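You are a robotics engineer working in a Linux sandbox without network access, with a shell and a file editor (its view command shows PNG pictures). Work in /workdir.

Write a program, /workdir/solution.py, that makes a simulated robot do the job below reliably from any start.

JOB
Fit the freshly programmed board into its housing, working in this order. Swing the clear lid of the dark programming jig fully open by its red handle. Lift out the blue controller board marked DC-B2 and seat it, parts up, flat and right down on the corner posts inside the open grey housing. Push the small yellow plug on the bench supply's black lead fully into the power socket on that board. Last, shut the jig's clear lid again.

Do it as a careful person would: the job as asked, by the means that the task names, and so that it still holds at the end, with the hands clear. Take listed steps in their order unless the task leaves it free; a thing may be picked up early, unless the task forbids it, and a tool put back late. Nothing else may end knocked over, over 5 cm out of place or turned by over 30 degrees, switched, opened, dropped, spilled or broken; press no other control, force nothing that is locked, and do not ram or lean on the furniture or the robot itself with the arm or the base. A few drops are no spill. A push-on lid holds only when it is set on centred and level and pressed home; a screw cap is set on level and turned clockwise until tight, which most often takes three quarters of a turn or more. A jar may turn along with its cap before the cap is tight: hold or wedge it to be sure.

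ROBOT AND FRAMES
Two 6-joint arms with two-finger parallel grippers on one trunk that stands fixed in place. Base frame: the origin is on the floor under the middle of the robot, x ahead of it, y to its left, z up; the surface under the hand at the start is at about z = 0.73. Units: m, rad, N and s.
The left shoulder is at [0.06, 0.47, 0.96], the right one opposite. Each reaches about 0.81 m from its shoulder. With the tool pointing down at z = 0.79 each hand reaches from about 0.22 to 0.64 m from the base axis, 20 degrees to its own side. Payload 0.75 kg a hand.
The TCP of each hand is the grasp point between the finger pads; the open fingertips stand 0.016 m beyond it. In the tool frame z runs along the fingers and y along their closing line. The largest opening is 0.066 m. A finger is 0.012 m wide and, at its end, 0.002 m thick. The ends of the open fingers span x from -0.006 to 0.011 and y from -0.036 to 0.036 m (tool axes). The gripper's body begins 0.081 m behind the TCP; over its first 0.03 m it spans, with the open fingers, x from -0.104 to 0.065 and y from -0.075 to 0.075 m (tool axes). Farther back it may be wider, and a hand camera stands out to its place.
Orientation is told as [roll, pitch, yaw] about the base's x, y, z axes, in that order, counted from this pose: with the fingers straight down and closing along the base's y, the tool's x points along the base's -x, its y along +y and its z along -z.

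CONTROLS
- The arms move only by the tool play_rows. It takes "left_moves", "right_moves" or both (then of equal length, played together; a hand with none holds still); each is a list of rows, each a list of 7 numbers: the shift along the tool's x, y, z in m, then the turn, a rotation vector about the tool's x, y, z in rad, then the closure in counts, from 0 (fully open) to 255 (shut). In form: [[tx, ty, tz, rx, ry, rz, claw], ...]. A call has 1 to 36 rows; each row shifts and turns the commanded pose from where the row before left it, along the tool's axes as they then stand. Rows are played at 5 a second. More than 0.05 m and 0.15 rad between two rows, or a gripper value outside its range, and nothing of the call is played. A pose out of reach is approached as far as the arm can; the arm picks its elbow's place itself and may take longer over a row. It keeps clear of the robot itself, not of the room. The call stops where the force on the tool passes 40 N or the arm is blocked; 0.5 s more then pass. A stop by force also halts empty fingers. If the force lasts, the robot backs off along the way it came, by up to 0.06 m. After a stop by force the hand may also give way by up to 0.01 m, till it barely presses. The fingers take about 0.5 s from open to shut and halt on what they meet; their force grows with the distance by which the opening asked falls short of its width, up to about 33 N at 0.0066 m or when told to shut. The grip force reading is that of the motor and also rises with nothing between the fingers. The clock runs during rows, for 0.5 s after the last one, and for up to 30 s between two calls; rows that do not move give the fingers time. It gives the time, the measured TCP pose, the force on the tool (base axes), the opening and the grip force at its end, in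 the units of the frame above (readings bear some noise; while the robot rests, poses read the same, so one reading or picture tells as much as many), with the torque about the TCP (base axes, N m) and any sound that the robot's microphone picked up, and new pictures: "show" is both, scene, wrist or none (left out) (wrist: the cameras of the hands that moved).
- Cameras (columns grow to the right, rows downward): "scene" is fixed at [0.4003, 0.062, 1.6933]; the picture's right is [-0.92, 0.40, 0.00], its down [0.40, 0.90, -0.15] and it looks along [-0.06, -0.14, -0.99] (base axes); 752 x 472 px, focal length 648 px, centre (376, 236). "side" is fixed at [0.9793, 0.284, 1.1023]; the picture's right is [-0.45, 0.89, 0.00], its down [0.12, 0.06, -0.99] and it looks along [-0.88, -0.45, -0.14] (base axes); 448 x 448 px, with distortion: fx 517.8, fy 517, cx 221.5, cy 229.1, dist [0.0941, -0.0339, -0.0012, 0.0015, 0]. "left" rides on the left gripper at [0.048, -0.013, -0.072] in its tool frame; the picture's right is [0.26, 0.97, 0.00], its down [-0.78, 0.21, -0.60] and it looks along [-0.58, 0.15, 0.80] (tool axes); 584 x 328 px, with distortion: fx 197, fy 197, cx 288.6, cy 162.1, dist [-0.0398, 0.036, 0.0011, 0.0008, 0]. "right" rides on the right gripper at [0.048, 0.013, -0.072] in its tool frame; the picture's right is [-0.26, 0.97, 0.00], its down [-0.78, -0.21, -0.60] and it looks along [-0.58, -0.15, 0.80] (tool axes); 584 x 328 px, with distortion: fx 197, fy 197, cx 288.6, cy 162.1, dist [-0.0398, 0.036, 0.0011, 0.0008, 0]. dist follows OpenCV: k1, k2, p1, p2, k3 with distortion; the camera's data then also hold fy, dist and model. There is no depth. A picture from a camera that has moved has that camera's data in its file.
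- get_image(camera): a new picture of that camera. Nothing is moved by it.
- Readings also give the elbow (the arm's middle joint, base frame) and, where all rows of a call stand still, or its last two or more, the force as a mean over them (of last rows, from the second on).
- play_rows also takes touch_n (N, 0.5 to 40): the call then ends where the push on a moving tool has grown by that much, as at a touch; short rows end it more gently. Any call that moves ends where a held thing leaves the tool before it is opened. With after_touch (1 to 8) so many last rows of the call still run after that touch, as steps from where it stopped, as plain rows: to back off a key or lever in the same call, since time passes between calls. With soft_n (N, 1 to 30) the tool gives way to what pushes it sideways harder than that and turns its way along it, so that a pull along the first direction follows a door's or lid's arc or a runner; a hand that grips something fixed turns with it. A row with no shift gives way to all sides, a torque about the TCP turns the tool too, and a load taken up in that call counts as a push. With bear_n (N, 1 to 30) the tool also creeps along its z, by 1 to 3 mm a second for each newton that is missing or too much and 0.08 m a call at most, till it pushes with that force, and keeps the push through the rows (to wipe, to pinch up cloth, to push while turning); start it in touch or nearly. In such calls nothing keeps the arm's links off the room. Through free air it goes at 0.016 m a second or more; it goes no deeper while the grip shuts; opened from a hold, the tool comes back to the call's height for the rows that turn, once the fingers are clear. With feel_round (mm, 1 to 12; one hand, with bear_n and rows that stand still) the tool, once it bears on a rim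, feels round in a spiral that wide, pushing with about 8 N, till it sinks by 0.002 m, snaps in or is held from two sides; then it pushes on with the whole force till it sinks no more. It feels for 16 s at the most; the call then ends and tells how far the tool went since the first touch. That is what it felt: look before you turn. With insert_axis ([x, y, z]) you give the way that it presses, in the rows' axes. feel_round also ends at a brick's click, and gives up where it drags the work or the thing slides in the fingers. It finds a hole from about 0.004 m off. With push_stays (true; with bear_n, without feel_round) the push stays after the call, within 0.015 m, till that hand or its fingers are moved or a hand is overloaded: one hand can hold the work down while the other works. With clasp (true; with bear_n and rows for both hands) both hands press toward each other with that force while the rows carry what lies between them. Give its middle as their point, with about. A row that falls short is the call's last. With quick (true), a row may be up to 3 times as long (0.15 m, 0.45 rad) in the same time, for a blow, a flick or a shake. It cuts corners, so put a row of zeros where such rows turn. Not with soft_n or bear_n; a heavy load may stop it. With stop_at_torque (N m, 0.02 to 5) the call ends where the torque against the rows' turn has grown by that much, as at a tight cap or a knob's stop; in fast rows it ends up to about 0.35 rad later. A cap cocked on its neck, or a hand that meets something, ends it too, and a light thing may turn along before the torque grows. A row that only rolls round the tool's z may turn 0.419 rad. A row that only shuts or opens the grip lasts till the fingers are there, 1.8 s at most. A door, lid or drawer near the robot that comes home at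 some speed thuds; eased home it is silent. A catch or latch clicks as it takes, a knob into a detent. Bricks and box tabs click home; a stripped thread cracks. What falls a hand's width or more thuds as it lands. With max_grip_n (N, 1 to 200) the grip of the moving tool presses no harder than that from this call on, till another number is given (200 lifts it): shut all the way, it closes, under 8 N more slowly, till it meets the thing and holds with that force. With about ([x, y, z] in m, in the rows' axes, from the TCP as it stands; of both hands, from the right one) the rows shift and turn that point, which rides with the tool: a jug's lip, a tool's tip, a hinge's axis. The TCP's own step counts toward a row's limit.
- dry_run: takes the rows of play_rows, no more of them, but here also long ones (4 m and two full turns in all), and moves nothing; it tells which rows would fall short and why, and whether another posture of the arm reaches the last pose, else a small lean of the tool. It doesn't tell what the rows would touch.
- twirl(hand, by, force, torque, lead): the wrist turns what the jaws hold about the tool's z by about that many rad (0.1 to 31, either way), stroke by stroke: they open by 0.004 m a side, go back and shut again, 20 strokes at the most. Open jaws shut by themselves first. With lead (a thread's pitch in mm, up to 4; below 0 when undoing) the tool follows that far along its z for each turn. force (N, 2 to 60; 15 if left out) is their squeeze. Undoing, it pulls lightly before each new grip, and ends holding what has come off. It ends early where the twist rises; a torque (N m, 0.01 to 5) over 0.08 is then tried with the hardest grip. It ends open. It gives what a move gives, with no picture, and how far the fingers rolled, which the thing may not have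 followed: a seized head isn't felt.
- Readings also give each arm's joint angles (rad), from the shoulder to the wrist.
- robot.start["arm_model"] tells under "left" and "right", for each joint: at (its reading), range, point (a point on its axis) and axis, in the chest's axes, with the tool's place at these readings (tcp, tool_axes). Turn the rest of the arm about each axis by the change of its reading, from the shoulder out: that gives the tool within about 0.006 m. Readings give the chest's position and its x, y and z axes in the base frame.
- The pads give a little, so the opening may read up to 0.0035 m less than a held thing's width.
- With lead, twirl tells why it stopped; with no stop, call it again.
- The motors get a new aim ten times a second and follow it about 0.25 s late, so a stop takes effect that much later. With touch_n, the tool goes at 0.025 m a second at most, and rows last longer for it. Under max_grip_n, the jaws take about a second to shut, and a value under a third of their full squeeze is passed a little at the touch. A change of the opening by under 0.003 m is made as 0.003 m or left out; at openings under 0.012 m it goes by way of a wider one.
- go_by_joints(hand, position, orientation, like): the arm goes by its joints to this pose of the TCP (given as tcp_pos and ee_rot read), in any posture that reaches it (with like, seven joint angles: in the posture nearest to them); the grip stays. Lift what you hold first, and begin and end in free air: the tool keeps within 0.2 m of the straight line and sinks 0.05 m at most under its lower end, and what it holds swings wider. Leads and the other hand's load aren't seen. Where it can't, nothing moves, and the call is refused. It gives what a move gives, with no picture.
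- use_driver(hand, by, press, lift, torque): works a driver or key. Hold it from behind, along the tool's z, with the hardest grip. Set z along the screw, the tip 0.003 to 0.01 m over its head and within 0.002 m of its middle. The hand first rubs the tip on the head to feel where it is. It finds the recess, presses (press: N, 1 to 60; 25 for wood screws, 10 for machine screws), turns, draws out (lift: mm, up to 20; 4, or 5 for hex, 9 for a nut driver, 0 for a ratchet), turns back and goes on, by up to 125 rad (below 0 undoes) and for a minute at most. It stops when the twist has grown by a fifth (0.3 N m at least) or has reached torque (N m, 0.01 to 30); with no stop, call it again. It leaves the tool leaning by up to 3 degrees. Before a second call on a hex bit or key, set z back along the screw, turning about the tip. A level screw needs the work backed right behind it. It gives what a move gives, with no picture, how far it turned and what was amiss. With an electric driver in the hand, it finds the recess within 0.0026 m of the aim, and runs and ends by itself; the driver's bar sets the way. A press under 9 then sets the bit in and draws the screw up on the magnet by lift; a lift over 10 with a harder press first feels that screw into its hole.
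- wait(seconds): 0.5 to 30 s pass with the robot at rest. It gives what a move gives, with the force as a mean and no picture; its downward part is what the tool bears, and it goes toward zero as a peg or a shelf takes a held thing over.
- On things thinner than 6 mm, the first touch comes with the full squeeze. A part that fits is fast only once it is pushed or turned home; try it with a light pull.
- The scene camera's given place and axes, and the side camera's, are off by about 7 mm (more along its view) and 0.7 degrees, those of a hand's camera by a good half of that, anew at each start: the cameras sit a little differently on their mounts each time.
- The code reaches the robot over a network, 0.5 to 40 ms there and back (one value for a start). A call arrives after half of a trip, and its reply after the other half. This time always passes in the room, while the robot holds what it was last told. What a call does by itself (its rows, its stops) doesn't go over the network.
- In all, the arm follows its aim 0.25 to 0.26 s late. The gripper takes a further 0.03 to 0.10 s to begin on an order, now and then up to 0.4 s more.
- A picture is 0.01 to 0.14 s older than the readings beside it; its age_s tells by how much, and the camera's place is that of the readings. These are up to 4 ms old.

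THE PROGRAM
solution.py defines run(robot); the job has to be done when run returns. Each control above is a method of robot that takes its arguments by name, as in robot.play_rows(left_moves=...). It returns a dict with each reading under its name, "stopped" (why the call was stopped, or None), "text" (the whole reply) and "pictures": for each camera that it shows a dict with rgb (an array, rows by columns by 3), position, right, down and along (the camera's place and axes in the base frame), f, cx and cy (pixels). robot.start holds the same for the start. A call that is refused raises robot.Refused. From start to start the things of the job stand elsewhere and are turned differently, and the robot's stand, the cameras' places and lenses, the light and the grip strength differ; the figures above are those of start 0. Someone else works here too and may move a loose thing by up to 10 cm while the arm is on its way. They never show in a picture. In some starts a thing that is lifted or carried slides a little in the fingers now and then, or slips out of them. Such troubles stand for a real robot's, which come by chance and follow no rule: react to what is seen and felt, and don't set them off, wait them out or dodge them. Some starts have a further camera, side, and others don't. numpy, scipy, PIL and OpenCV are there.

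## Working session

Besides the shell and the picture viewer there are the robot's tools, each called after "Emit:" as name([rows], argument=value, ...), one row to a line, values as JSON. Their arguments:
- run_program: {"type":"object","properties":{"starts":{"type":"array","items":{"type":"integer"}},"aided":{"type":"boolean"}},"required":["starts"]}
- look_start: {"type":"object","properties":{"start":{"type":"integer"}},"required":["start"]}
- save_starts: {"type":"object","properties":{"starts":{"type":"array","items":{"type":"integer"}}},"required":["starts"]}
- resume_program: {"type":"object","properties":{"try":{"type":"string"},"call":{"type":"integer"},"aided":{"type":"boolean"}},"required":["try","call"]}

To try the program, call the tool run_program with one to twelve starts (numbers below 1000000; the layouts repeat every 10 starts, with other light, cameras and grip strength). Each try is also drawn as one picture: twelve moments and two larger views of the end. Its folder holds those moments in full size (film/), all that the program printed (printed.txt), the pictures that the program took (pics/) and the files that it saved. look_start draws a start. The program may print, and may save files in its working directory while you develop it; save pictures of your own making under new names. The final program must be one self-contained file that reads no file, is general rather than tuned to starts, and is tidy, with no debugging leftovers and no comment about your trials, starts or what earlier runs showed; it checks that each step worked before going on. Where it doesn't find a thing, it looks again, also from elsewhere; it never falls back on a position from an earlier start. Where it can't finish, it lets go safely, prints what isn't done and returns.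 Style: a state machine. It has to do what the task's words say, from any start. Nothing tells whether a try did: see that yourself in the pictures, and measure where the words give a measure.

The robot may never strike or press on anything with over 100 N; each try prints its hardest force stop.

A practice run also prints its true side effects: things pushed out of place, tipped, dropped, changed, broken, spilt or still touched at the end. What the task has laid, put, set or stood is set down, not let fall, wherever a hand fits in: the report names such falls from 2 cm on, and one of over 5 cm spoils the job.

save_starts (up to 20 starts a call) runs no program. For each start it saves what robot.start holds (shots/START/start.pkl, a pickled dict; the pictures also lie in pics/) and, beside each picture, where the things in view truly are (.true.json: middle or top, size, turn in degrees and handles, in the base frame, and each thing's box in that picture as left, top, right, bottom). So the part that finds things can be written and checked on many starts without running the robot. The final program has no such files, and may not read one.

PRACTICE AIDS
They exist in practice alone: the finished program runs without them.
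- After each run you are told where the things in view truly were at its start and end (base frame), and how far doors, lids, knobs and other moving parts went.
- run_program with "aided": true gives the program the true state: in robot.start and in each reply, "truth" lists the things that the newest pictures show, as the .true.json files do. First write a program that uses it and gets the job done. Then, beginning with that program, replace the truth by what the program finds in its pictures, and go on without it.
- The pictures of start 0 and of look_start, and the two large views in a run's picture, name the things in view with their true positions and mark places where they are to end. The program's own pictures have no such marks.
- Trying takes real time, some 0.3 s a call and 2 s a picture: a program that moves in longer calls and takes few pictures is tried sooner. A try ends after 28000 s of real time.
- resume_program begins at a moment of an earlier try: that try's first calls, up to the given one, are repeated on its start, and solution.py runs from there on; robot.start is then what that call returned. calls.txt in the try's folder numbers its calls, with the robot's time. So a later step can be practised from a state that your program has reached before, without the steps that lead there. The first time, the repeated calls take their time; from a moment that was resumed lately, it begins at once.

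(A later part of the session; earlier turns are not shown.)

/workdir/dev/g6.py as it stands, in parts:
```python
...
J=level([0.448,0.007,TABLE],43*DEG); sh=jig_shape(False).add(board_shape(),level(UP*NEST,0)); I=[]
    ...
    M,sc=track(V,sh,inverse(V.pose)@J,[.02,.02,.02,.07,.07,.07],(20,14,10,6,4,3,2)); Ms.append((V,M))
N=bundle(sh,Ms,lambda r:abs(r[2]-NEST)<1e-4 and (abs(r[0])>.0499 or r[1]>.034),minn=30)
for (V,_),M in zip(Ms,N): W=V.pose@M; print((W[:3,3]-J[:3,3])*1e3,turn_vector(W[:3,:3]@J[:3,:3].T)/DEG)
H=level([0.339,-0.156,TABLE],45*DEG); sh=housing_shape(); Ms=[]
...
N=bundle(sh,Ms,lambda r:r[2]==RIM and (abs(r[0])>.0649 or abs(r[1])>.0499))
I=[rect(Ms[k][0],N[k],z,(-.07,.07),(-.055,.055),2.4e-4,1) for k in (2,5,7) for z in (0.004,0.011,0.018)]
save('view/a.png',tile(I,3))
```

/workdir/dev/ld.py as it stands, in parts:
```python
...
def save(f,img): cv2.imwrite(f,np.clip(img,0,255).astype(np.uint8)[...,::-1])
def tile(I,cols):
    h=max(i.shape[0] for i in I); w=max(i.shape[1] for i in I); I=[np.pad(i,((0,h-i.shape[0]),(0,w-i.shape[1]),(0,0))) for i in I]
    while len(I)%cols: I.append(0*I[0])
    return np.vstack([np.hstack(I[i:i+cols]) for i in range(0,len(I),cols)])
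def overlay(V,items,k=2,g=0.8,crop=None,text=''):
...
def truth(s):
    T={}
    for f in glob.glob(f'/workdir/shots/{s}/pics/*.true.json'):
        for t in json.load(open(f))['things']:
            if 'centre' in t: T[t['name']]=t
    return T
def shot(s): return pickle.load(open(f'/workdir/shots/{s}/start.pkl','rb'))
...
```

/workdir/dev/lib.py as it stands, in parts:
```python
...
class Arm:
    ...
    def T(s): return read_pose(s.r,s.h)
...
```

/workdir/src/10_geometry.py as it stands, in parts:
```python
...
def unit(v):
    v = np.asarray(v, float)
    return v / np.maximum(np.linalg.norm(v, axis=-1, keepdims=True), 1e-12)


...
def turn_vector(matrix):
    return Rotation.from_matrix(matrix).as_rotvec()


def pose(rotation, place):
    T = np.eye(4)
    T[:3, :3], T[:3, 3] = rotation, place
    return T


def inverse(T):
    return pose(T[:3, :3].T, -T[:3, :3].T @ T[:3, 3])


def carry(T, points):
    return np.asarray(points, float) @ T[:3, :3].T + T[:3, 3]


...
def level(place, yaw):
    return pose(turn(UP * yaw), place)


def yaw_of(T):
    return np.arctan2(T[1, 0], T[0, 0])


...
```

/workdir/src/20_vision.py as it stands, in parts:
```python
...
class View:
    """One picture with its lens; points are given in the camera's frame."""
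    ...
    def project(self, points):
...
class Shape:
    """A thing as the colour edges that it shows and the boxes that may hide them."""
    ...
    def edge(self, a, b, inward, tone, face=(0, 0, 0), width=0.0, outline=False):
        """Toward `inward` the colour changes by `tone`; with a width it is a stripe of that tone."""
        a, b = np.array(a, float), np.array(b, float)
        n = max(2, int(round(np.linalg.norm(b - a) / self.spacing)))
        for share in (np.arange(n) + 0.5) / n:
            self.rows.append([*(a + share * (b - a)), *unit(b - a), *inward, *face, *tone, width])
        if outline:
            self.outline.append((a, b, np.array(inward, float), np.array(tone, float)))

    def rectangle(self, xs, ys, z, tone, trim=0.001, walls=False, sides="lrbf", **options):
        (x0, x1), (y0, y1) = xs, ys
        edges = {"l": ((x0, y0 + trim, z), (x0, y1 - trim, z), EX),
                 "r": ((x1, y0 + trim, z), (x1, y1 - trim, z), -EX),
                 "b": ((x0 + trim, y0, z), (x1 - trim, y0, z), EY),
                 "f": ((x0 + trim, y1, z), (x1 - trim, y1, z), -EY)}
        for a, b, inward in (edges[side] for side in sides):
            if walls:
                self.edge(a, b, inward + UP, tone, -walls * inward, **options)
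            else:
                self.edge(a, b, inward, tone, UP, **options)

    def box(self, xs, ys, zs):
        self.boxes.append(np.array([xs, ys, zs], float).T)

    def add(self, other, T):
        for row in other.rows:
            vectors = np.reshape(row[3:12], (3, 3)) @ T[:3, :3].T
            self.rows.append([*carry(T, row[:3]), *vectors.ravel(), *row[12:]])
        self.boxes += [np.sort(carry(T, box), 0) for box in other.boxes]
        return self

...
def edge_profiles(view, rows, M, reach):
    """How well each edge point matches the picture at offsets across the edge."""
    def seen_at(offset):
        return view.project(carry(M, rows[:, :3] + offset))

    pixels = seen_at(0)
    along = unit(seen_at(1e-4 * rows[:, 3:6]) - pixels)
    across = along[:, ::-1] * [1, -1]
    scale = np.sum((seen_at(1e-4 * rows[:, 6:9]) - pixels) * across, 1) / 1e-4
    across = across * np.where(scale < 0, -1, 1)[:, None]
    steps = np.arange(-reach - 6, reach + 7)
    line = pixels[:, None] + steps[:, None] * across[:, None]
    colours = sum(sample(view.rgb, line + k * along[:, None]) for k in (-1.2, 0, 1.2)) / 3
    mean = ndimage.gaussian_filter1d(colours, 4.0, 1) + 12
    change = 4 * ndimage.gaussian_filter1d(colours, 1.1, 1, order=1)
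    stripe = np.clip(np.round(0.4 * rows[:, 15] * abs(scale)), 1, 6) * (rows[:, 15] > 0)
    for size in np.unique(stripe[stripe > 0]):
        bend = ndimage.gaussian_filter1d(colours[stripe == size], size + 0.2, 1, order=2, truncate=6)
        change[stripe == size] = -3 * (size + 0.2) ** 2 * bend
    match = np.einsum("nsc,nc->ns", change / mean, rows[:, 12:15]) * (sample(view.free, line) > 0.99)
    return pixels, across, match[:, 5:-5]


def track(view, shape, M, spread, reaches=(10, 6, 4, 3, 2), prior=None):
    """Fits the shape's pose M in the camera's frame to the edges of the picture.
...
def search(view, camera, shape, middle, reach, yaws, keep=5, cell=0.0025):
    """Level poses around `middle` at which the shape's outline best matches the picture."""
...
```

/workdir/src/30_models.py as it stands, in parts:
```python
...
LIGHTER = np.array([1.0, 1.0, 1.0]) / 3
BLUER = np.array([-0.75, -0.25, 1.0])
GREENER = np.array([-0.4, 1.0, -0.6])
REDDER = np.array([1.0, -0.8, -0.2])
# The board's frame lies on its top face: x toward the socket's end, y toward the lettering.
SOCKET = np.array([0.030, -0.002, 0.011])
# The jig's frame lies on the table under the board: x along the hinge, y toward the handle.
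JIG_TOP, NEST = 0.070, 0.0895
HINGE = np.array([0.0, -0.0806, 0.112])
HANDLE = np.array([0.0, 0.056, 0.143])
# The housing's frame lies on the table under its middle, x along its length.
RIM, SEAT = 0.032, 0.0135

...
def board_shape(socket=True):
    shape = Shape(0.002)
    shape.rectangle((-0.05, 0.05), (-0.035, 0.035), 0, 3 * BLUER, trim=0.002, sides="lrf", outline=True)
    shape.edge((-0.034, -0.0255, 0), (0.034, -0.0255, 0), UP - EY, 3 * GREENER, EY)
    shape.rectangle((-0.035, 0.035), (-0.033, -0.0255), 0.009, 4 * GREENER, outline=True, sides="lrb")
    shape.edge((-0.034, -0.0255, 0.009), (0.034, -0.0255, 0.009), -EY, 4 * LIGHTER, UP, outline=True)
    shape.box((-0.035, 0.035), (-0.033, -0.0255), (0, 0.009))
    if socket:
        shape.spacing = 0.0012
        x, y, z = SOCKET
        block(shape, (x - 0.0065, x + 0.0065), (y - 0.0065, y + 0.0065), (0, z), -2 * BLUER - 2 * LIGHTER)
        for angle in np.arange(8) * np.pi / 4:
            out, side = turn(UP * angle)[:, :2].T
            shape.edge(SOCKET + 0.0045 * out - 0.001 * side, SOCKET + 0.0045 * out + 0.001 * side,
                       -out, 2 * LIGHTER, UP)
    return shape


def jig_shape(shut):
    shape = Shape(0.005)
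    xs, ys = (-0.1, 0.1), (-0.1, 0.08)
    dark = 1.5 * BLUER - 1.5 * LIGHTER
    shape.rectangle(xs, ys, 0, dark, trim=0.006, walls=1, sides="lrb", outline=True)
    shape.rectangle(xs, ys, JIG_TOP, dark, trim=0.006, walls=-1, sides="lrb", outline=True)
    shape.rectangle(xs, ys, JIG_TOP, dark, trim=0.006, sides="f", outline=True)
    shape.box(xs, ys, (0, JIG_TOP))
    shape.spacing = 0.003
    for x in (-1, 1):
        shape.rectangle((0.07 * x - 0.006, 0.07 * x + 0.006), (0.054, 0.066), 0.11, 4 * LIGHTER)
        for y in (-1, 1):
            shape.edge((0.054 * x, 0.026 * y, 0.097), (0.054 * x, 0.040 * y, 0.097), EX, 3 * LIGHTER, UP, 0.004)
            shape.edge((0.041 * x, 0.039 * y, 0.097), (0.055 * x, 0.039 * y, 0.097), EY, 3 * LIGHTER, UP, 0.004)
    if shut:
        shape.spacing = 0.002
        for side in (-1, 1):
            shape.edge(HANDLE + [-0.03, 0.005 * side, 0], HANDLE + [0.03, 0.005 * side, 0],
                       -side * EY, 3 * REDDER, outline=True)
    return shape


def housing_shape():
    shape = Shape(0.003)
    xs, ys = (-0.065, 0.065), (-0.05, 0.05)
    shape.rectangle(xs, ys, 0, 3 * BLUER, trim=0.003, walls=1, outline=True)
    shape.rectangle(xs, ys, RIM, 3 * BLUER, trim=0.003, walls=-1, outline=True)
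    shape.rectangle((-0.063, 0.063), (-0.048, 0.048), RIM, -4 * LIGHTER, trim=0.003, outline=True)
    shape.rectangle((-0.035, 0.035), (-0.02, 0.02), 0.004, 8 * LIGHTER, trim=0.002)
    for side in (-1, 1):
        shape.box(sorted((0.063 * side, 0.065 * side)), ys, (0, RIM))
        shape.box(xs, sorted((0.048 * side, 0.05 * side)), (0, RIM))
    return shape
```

View /workdir/view/a.png

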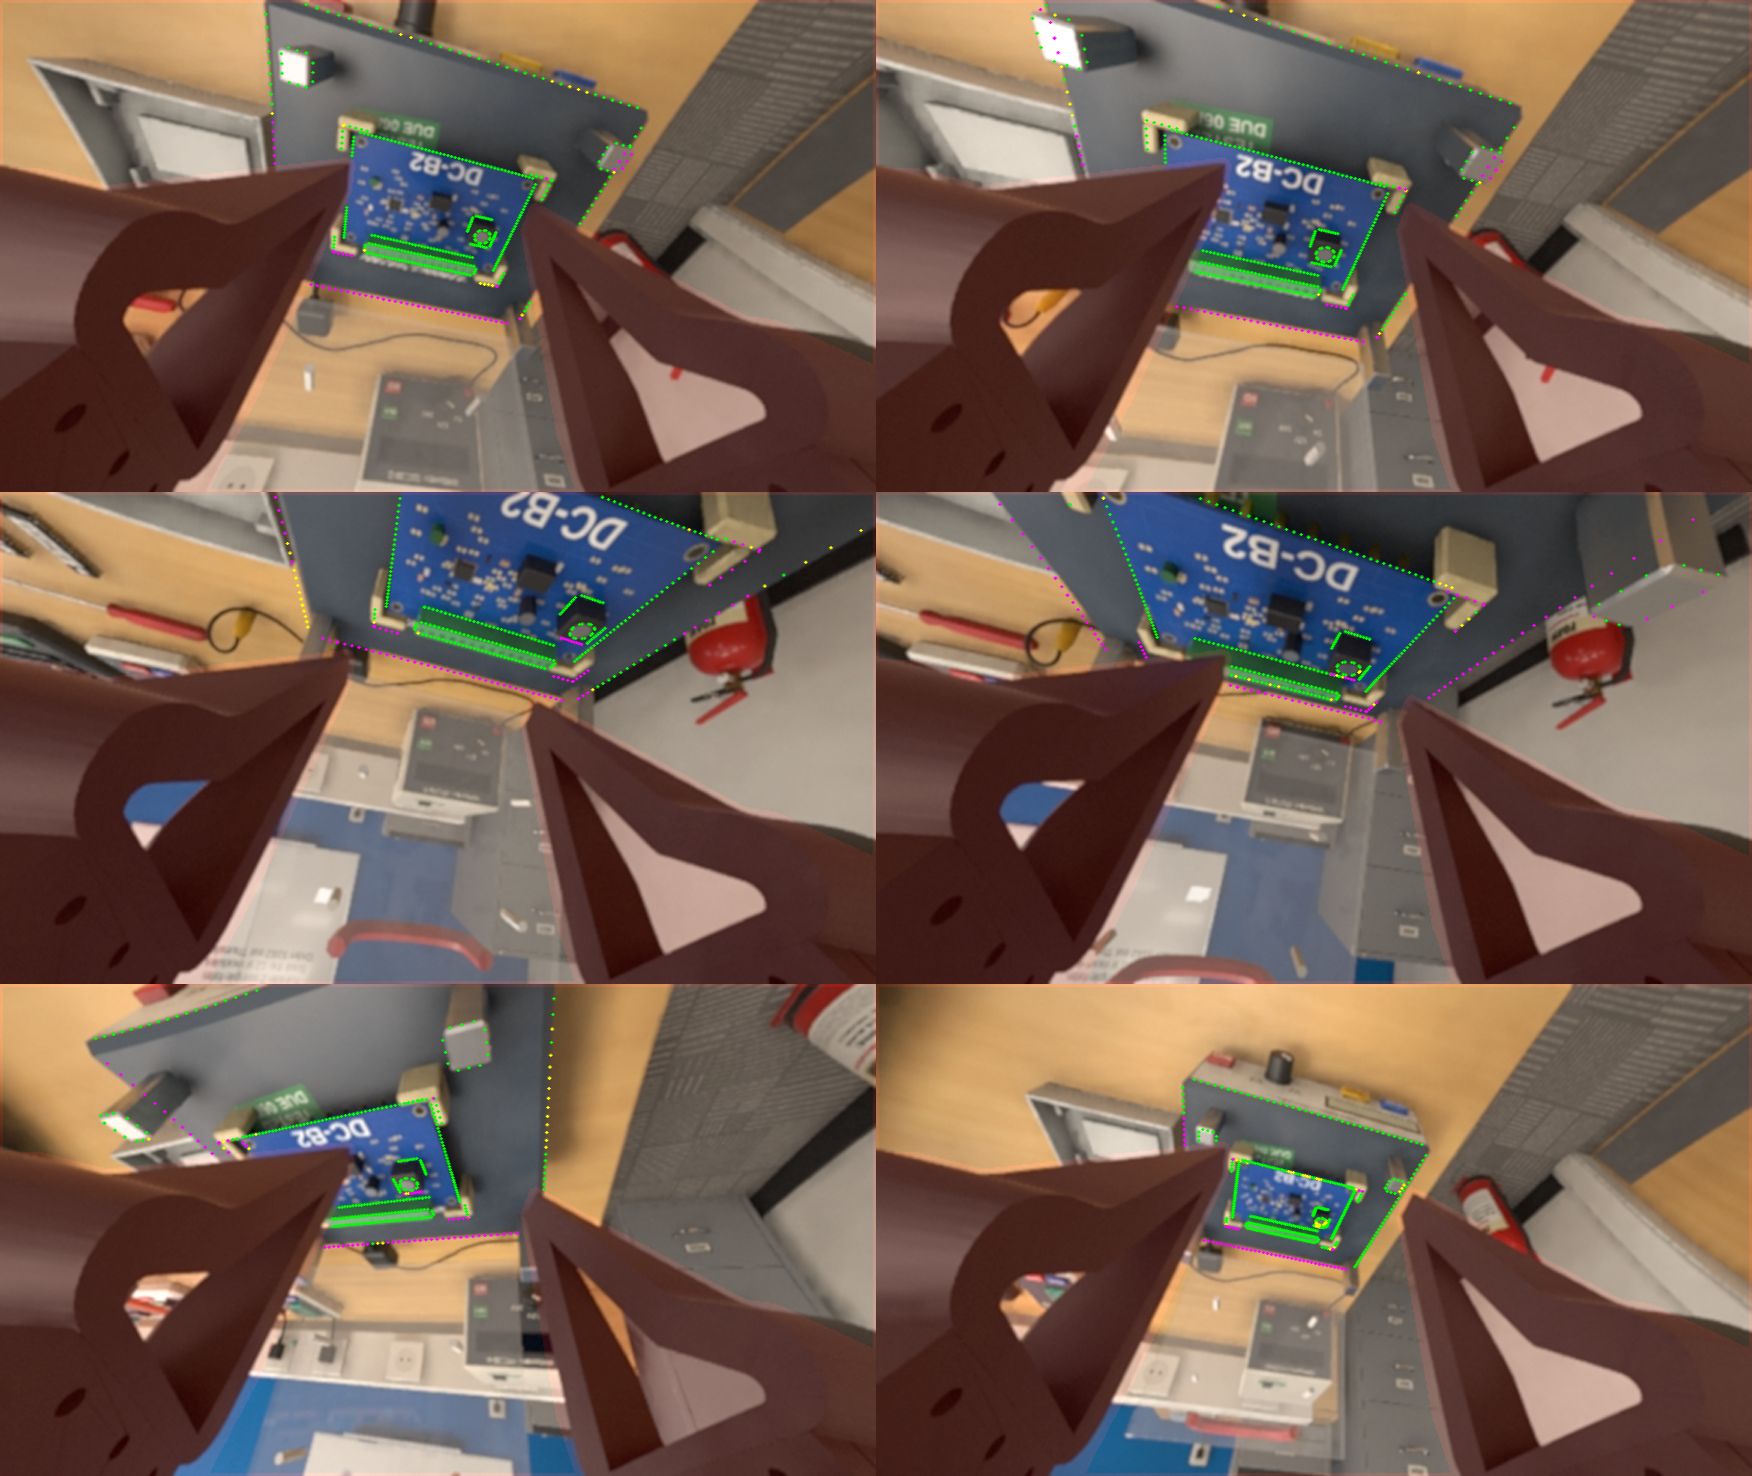

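```bash
cd /workdir; python3 - <<'E'
import re
p='src/20_vision.py'; s=open(p).read()
s=s.replace("self.edge(a, b, inward + UP, tone, -walls * inward, **options)","self.edge(a, b, inward + walls * UP, tone, -walls * inward, **options)"); open(p,'w').write(s)
p='src/30_models.py'; s=open(p).read()
s=s.replace('''    shape.rectangle((-0.05, 0.05), (-0.035, 0.035), 0, 3 * BLUER, trim=0.002, sides="lrf", outline=True)
''','''    for z, walls in ((-0.0016, 1), (0, -1)):
        shape.rectangle((-0.05, 0.05), (-0.035, 0.035), z, 3 * BLUER, 0.002, walls, "lrf", outline=not z)
''')
s=s.replace("0.097","0.0945").replace("(-0.035, 0.035), (-0.02, 0.02), 0.004","(-0.038, 0.038), (-0.022, 0.022), 0.007").replace("shape.rectangle((-0.063, 0.063), (-0.048, 0.048)","shape.rectangle((-0.062, 0.062), (-0.047, 0.047)")
open(p,'w').write(s)
p='dev/g6.py'; s=open(p).read()
s=s.replace("abs(r[2]-NEST)<1e-4","abs(r[2]-NEST)<2e-3").replace("(2,5,7)","(1,3,5)").replace("(0.004,0.011,0.018)","(0.007,0.011,0.016)").replace("; print((W[:3,3]-J[:3,3])*1e3,turn_vector(W[:3,:3]@J[:3,:3].T)/DEG)","")
open(p,'w').write(s)
E
python3 dev/g6.py
```

```text
[-100.    0.   70.] y -> [-98.   -0.   71.8] 120 / 165 r 1.1 mad 0.41
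[100.   0.  70.] y -> [97.7  0.  72.1] 221 / 270 r 1.4 mad 0.23
[   0. -100.   70.] x -> [ -0.  -97.6  72.5] 364 / 390 r 2.0 mad 0.09
[ 0. 80. 70.] x -> [ 0.  79.  70.9] 250 / 251 r 1.4 mad 0.13
[  0.  54. 110.] x -> [ -0.   54.6 109.1] 42 / 44 r 2.7 mad 0.2
[  0.  66. 110.] x -> [  0.   65.6 107.5] 45 / 45 r 2.7 mad 0.32
[-54.    0.   94.5] y -> [-54.7  -0.   93. ] 44 / 44 r 2.6 mad 0.14
[  0.  -39.   94.5] x -> [  0.  -39.   93.2] 42 / 42 r 2.0 mad 0.13
[-54.    0.   94.5] y -> [-54.3   0.   93.4] 33 / 33 r 2.0 mad 0.23
[ 0.  39.  94.5] x -> [ 0.  39.9 94. ] 30 / 30 r 2.1 mad 0.23
[54.   0.  94.5] y -> [53.3  0.  93.8] 55 / 55 r 2.0 mad 0.26
[  0.  -39.   94.5] x -> [ -0.  -39.8  93. ] 55 / 55 r 2.0 mad 0.18
[54.   0.  94.5] y -> [53.3 -0.  94.1] 60 / 60 r 2.1 mad 0.29
[ 0.  39.  94.5] x -> [-0.  39.9 93.9] 59 / 60 r 1.5 mad 0.32
[50.   0.  87.9] y -> [50.   0.  87.9] 97 / 99 r 2.0 mad 0.59
[ 0.  35.  87.9] x -> [ 0.  35.  87.9] 425 / 442 r 1.8 mad 0.48
[-50.    0.   89.5] y -> [-50.    0.   89.5] 242 / 242 r 2.2 mad 0.33
[50.   0.  89.5] y -> [50.  -0.  89.5] 265 / 270 r 2.0 mad 0.29
[  0.  -25.5  89.5] x -> [  0.  -25.7  89.8] 389 / 389 r 1.5 mad 0.14
[35.   0.  98.5] y -> [35.   0.  98.6] 33 / 33 r 1.3 mad 0.29
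[  0.  -33.   98.5] x -> [  0.  -33.6 100.4] 391 / 392 r 1.5 mad 0.35
[  0.  -25.5  98.5] x -> [  0.  -25.1  99.3] 385 / 385 r 3.1 mad 0.11
[23.5  0.  89.5] y -> [23.3  0.  89.7] 81 / 81 r 1.7 mad 0.15
[ 0.   4.5 89.5] x -> [ 0.   4.4 90.1] 102 / 102 r 2.2 mad 0.25
[ 36.5   0.  100.5] y -> [36.7 -0.  99.1] 69 / 72 r 1.8 mad 0.2
[  0.   -8.5 100.5] x -> [ 0.  -9.1 99.9] 90 / 108 r 1.3 mad 0.33
0 0.88 [-4.4341  9.0501  2.7393] [ 2.4656 -0.2433  1.8769]
1 0.91 [-2.7188  5.5838  1.0849] [ 0.332  -0.6964  1.5493]
2 0.71 [0.498  6.7318 1.9862] [-0.8403 -2.137   1.2274]
3 0.65 [-2.6148  3.8173  1.5501] [-0.1565 -0.7571  0.782 ]
4 0.93 [-4.5821  7.5483 -0.3231] [1.3119 0.5734 1.7472]
5 0.91 [-4.7325  6.0199 -0.8263] [ 1.1895 -0.009   1.3695]
6 0.91 [-2.8892  5.8364  1.5585] [3.1375 1.6628 1.2415]
7 0.85 [-1.8963  4.3925 -0.2598] [-1.1962 -2.9715  1.2502]
8 0.43 [ 6.8968 10.6007 -0.3579] [0.0356 0.169  2.9095]
9 0.91 [-5.4227  9.7696  1.5911] [1.8615 0.0982 1.6694]
[-65.   0.   0.] y -> [-65.1   0.   -0. ] 16 / 31 r 0.5 mad 0.12
[-65.   0.  32.] y -> [-65.   0.  32.] 102 / 102 r 1.4 mad 0.15
[65.  0. 32.] y -> [65. -0. 32.] 119 / 149 r 1.5 mad 0.19
[  0. -50.  32.] x -> [  0. -50.  32.] 268 / 268 r 1.8 mad 0.18
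[ 0. 50. 32.] x -> [ 0. 50. 32.] 246 / 246 r 1.7 mad 0.1
[-62.   0.  32.] y -> [-62.1   0.   32.2] 164 / 164 r 3.1 mad 0.27
[62.  0. 32.] y -> [60.6  0.  31. ] 137 / 143 r 1.6 mad 0.22
[  0. -47.  32.] x -> [  0.  -46.2  32.5] 255 / 259 r 2.0 mad 0.19
[ 0. 47. 32.] x -> [ 0.  46.8 32.2] 241 / 241 r 2.7 mad 0.19
[-38.   0.   7.] y -> [-38.2  -0.    9.8] 115 / 115 r 2.9 mad 0.18
[38.  0.  7.] y -> [38.2 -0.  10.6] 78 / 78 r 3.8 mad 0.11
[  0. -22.   7.] x -> [ -0.  -21.7  10.1] 207 / 207 r 3.6 mad 0.15
[ 0. 22.  7.] x -> [ 0.  21.4  9.9] 171 / 171 r 3.6 mad 0.18
```

View /workdir/view/a.png

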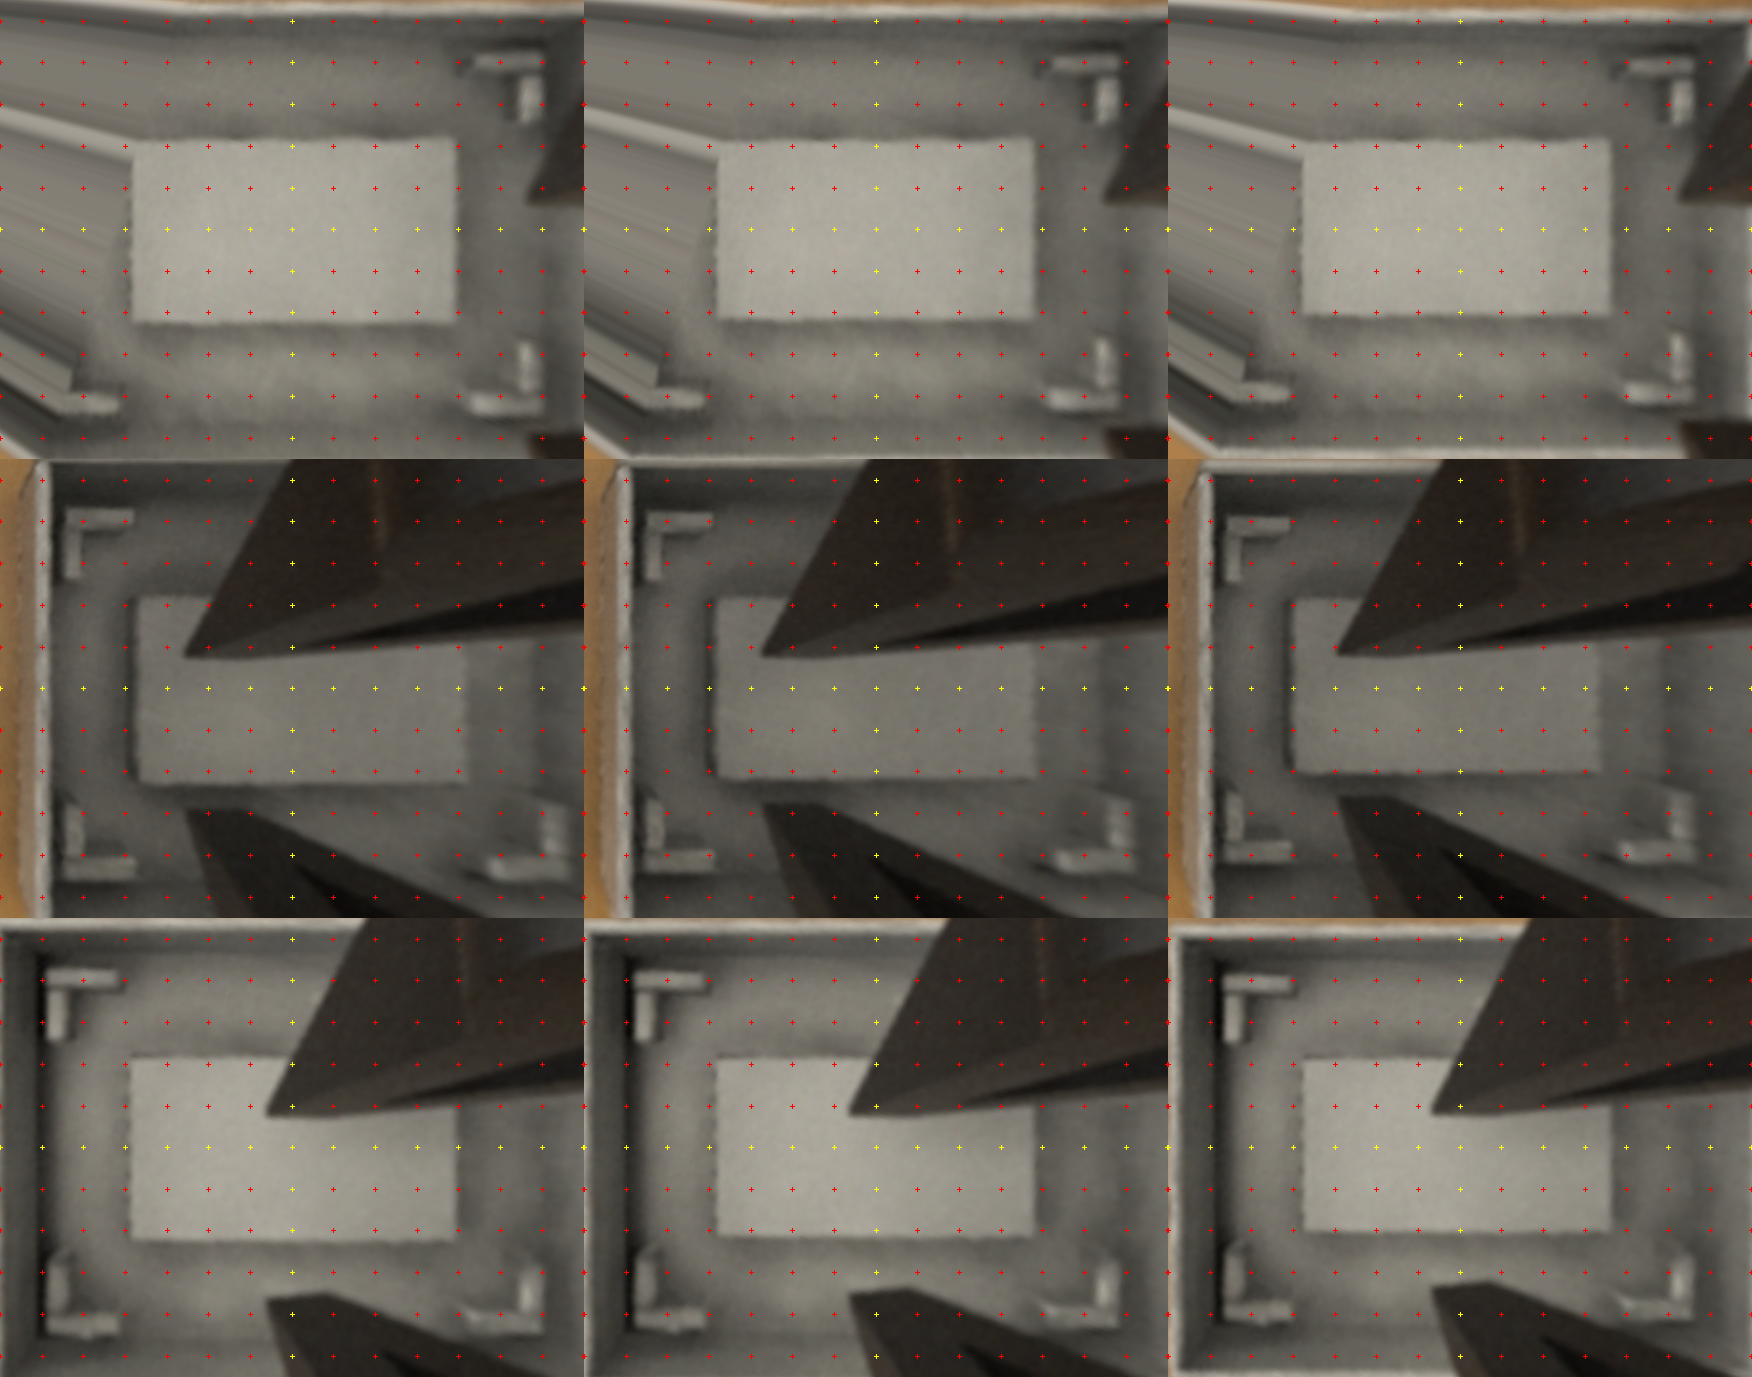

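```bash
cd /workdir
python3 - <<'E'
p='src/30_models.py'; s=open(p).read()
s=s[:s.index('def jig_shape')]+'''def guides(shape, z, tone):
    """The tops of the four angles that hold the board's corners."""
    for x in (-1, 1):
        for y in (-1, 1):
            shape.edge((0.054 * x, 0.026 * y, z), (0.054 * x, 0.040 * y, z), EX, tone, UP, 0.004)
            shape.edge((0.041 * x, 0.0393 * y, z), (0.055 * x, 0.0393 * y, z), EY, tone, UP, 0.004)


def handle_shape():
    """The bar of the handle, in the frame of the shut jig."""
    shape = Shape(0.002)
    shape.edge(HANDLE - 0.03 * EX, HANDLE + 0.03 * EX, (0, 0, 0), 1.5 * REDDER, width=0.01)
    return shape


def jig_shape(shut):
    shape = Shape(0.005)
    xs, ys = (-0.098, 0.098), (-0.098, 0.079)
    dark = 1.5 * BLUER - 1.5 * LIGHTER
    shape.rectangle(xs, ys, 0.004, dark, 0.006, 1, "lrb", outline=True)
    shape.rectangle(xs, ys, JIG_TOP, dark, 0.006, -1, "lrb", outline=True)
    shape.rectangle(xs, ys, JIG_TOP, dark, 0.006, 0, "f", outline=True)
    shape.box(xs, ys, (0, JIG_TOP))
    shape.spacing = 0.003
    for x in (-0.07, 0.07):
        shape.rectangle((x - 0.006, x + 0.006), (0.054, 0.066), 0.1085, 4 * LIGHTER)
    guides(shape, 0.093, 4 * LIGHTER)
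    if shut:
        shape.add(handle_shape(), np.eye(4))
        for side in (-1, 1):
            shape.outline.append((HANDLE + [-0.04, 0.005 * side, 0], HANDLE + [0.04, 0.005 * side, 0],
                                  -side * EY, 3 * REDDER))
    return shape


def housing_shape():
    shape = Shape(0.003)
    xs, ys = (-0.065, 0.065), (-0.05, 0.05)
    shape.rectangle(xs, ys, 0, 3 * BLUER, 0.003, 1, outline=True)
    shape.rectangle(xs, ys, RIM, 3 * BLUER, 0.003, -1, outline=True)
    shape.rectangle((-0.0618, 0.0618), (-0.0468, 0.0468), RIM, -4 * LIGHTER, 0.003, outline=True)
    shape.rectangle((-0.038, 0.038), (-0.0216, 0.0216), 0.0105, 6 * LIGHTER, 0.002)
    guides(shape, 0.017, 6 * LIGHTER)
    for side in (-1, 1):
        shape.box(sorted((0.0618 * side, 0.065 * side)), ys, (0, RIM))
        shape.box(xs, sorted((0.0468 * side, 0.05 * side)), (0, RIM))
    return shape
'''
s=s.replace("JIG_TOP, NEST = 0.070, 0.0895","JIG_TOP, NEST = 0.0715, 0.089").replace("RIM, SEAT = 0.032, 0.0135","RIM, SEAT = 0.032, 0.013")
s=s.replace("shape.rectangle((-0.035, 0.035), (-0.033, -0.0255), 0.009, 4 * GREENER","shape.rectangle((-0.035, 0.035), (-0.0335, -0.0255), 0.0098, 4 * GREENER").replace("(-0.034, -0.0255, 0.009), (0.034, -0.0255, 0.009)","(-0.034, -0.0255, 0.0098), (0.034, -0.0255, 0.0098)").replace("shape.box((-0.035, 0.035), (-0.033, -0.0255), (0, 0.009))","shape.box((-0.035, 0.035), (-0.0335, -0.0255), (0, 0.0098))").replace("SOCKET = np.array([0.030, -0.002, 0.011])","SOCKET = np.array([0.030, -0.002, 0.0105])")
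open(p,'w').write(s)
p='src/20_vision.py'; s=open(p).read()
s=s.replace('''    scale = np.sum((seen_at(1e-4 * rows[:, 6:9]) - pixels) * across, 1) / 1e-4
''','''    rod = unit(np.cross(rows[:, 3:6], inverse(M)[:3, 3] - rows[:, :3]))
    inward = np.where(rows[:, 6:9].any(1, keepdims=True), rows[:, 6:9], rod)
    scale = np.sum((seen_at(1e-4 * inward) - pixels) * across, 1) / 1e-4
''')
s=s.replace('''        """Toward `inward` the colour changes by `tone`; with a width it is a stripe of that tone."""''','''        """Toward `inward` the colour changes by `tone`.

        With a width it is a stripe of that tone, or a round rod if it has no `inward`.
        """''')
s=s.replace('''    steps = np.arange(-reach - 6, reach + 7)
''','''    steps = np.arange(-reach - 13, reach + 14)
''').replace("match[:, 5:-5]","match[:, 12:-12]").replace("np.clip(np.round(0.4 * rows[:, 15] * abs(scale)), 1, 6)","np.clip(np.round(0.3 * rows[:, 15] * abs(scale)), 1, 7)")
open(p,'w').write(s)
E
cat > dev/g7.py <<'E'
exec(open('dev/ld.py').read())
import time
JS=jig_shape(True).add(board_shape(False),level(UP*NEST,0)); JS.outline+=[(a+UP*NEST,b+UP*NEST,i,t) for a,b,i,t in []]; HS=housing_shape(); I=[]; VJ=[]
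for s in range(20):
    d=shot(s); T=truth(s); V=View(d['pictures']['scene']); out=[]; items=[]
    for sh,name,n in ((JS,'controller board',360),(HS,'controller housing',180)):
        t=time.time()
        c=search(V,V.pose,sh,[0.45,0,TABLE],0.35,np.arange(0,n,7.5)*DEG,cell=0.004)
        R=sorted((track(V,sh,inverse(V.pose)@c_,[.02,.02,.008,.012,.012,.1],(5,4,3,2)) for c_ in c),key=lambda x:-x[1])
        W=V.pose@R[0][0]; tr=np.r_[T[name]['centre'][:2],TABLE]; other=[r[1] for r in R if np.linalg.norm(r[0][:3,3]-R[0][0][:3,3])>.02]+[0]
        out.append(f"{R[0][1]:.2f}/{other[0]:.2f} {((W[:3,3]-tr)*1e3).round()} {yaw_of(W)/DEG:.1f} t{time.time()-t:.1f}"); items.append((sh,R[0][0]))
    print(s,*out,sep=' | ')
    c=V.project(carry(inverse(V.pose),np.r_[T['controller board']['centre']]+[-.04,-.05,-.04]))
    if s<12: I.append(overlay(V,items,1.4,crop=(c[0]-150,c[1]-150,c[0]+150,c[1]+150),text=str(s)))
save('view/a.png',tile(I,4))
E
python3 dev/g7.py
```

```text
0 | 0.71/0.15 [ 6. -9.  2.] 44.3 t0.9 | 0.92/0.21 [  5.  -9. -16.] 44.3 t0.4
1 | 0.66/0.19 [ 6.  0. 17.] 45.3 t0.9 | 0.87/0.52 [ 7. -0.  1.] 45.3 t0.4
2 | 0.42/0.34 [ 4.  2. 16.] 45.1 t0.9 | 0.84/0.53 [-1. -5.  1.] 45.1 t0.4
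3 | 0.71/0.31 [-1. 11. 26.] 44.7 t0.9 | 0.88/0.28 [-0.  9.  3.] 44.6 t0.4
4 | 0.76/0.21 [-2.  3. 11.] 44.2 t0.9 | 0.90/0.22 [-6.  3.  9.] 44.2 t0.4
5 | 0.59/0.30 [ 6.  3. 12.] 44.8 t0.9 | 0.87/0.54 [ 1.  5. -9.] 44.7 t0.4
6 | 0.50/0.30 [-12.   7.  21.] 45.5 t1.0 | 0.81/0.48 [-13.  -1.  -4.] 45.6 t0.5
7 | 0.31/0.31 [ 12. -18.  20.] -134.6 t1.0 | 0.82/0.52 [-5. -3.  3.] 45.4 t0.5
8 | 0.61/0.28 [-7. -3.  5.] 44.3 t1.0 | 0.90/0.35 [-8. -2.  1.] 44.4 t0.5
9 | 0.43/0.29 [  7. -10.  13.] 44.9 t1.0 | 0.83/0.25 [  1. -19.  -0.] 44.7 t0.5
10 | 0.61/0.25 [ 3. 14.  9.] 45.7 t1.0 | 0.85/0.29 [ 3. 14. -1.] 45.7 t0.5
11 | 0.67/0.15 [12. -1. 14.] 44.8 t1.0 | 0.80/0.39 [12. -1. 12.] 44.8 t0.5
12 | 0.58/0.26 [  1.  -4. -12.] 45.3 t0.9 | 0.82/0.25 [  2.  -3. -14.] 45.1 t0.4
13 | 0.71/0.19 [ 1.  7. 10.] 44.2 t0.9 | 0.86/0.27 [-2.  8.  1.] 44.2 t0.4
14 | 0.31/0.08 [-4. 11. 18.] 45.2 t0.9 | 0.76/0.37 [ 1. 13. -2.] 45.3 t0.4
15 | 0.79/0.16 [ 3. -1. 15.] 45.1 t0.9 | 0.94/0.51 [ 4. -2. -8.] 45.0 t0.4
16 | 0.65/0.32 [-3.  3.  7.] 45.3 t1.0 | 0.88/0.35 [-2.  4.  1.] 45.3 t0.5
17 | 0.77/0.16 [-11.  -6.  13.] 44.6 t0.9 | 0.95/0.46 [-14.  -5.  -4.] 44.7 t0.5
18 | 0.74/0.30 [-10.   5.  19.] 45.3 t0.9 | 0.89/0.36 [-9.  3.  3.] 45.3 t0.4
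19 | 0.47/0.25 [  3.  20. -12.] 44.6 t0.9 | 0.88/0.36 [-3.  6. 14.] 44.4 t0.5
```

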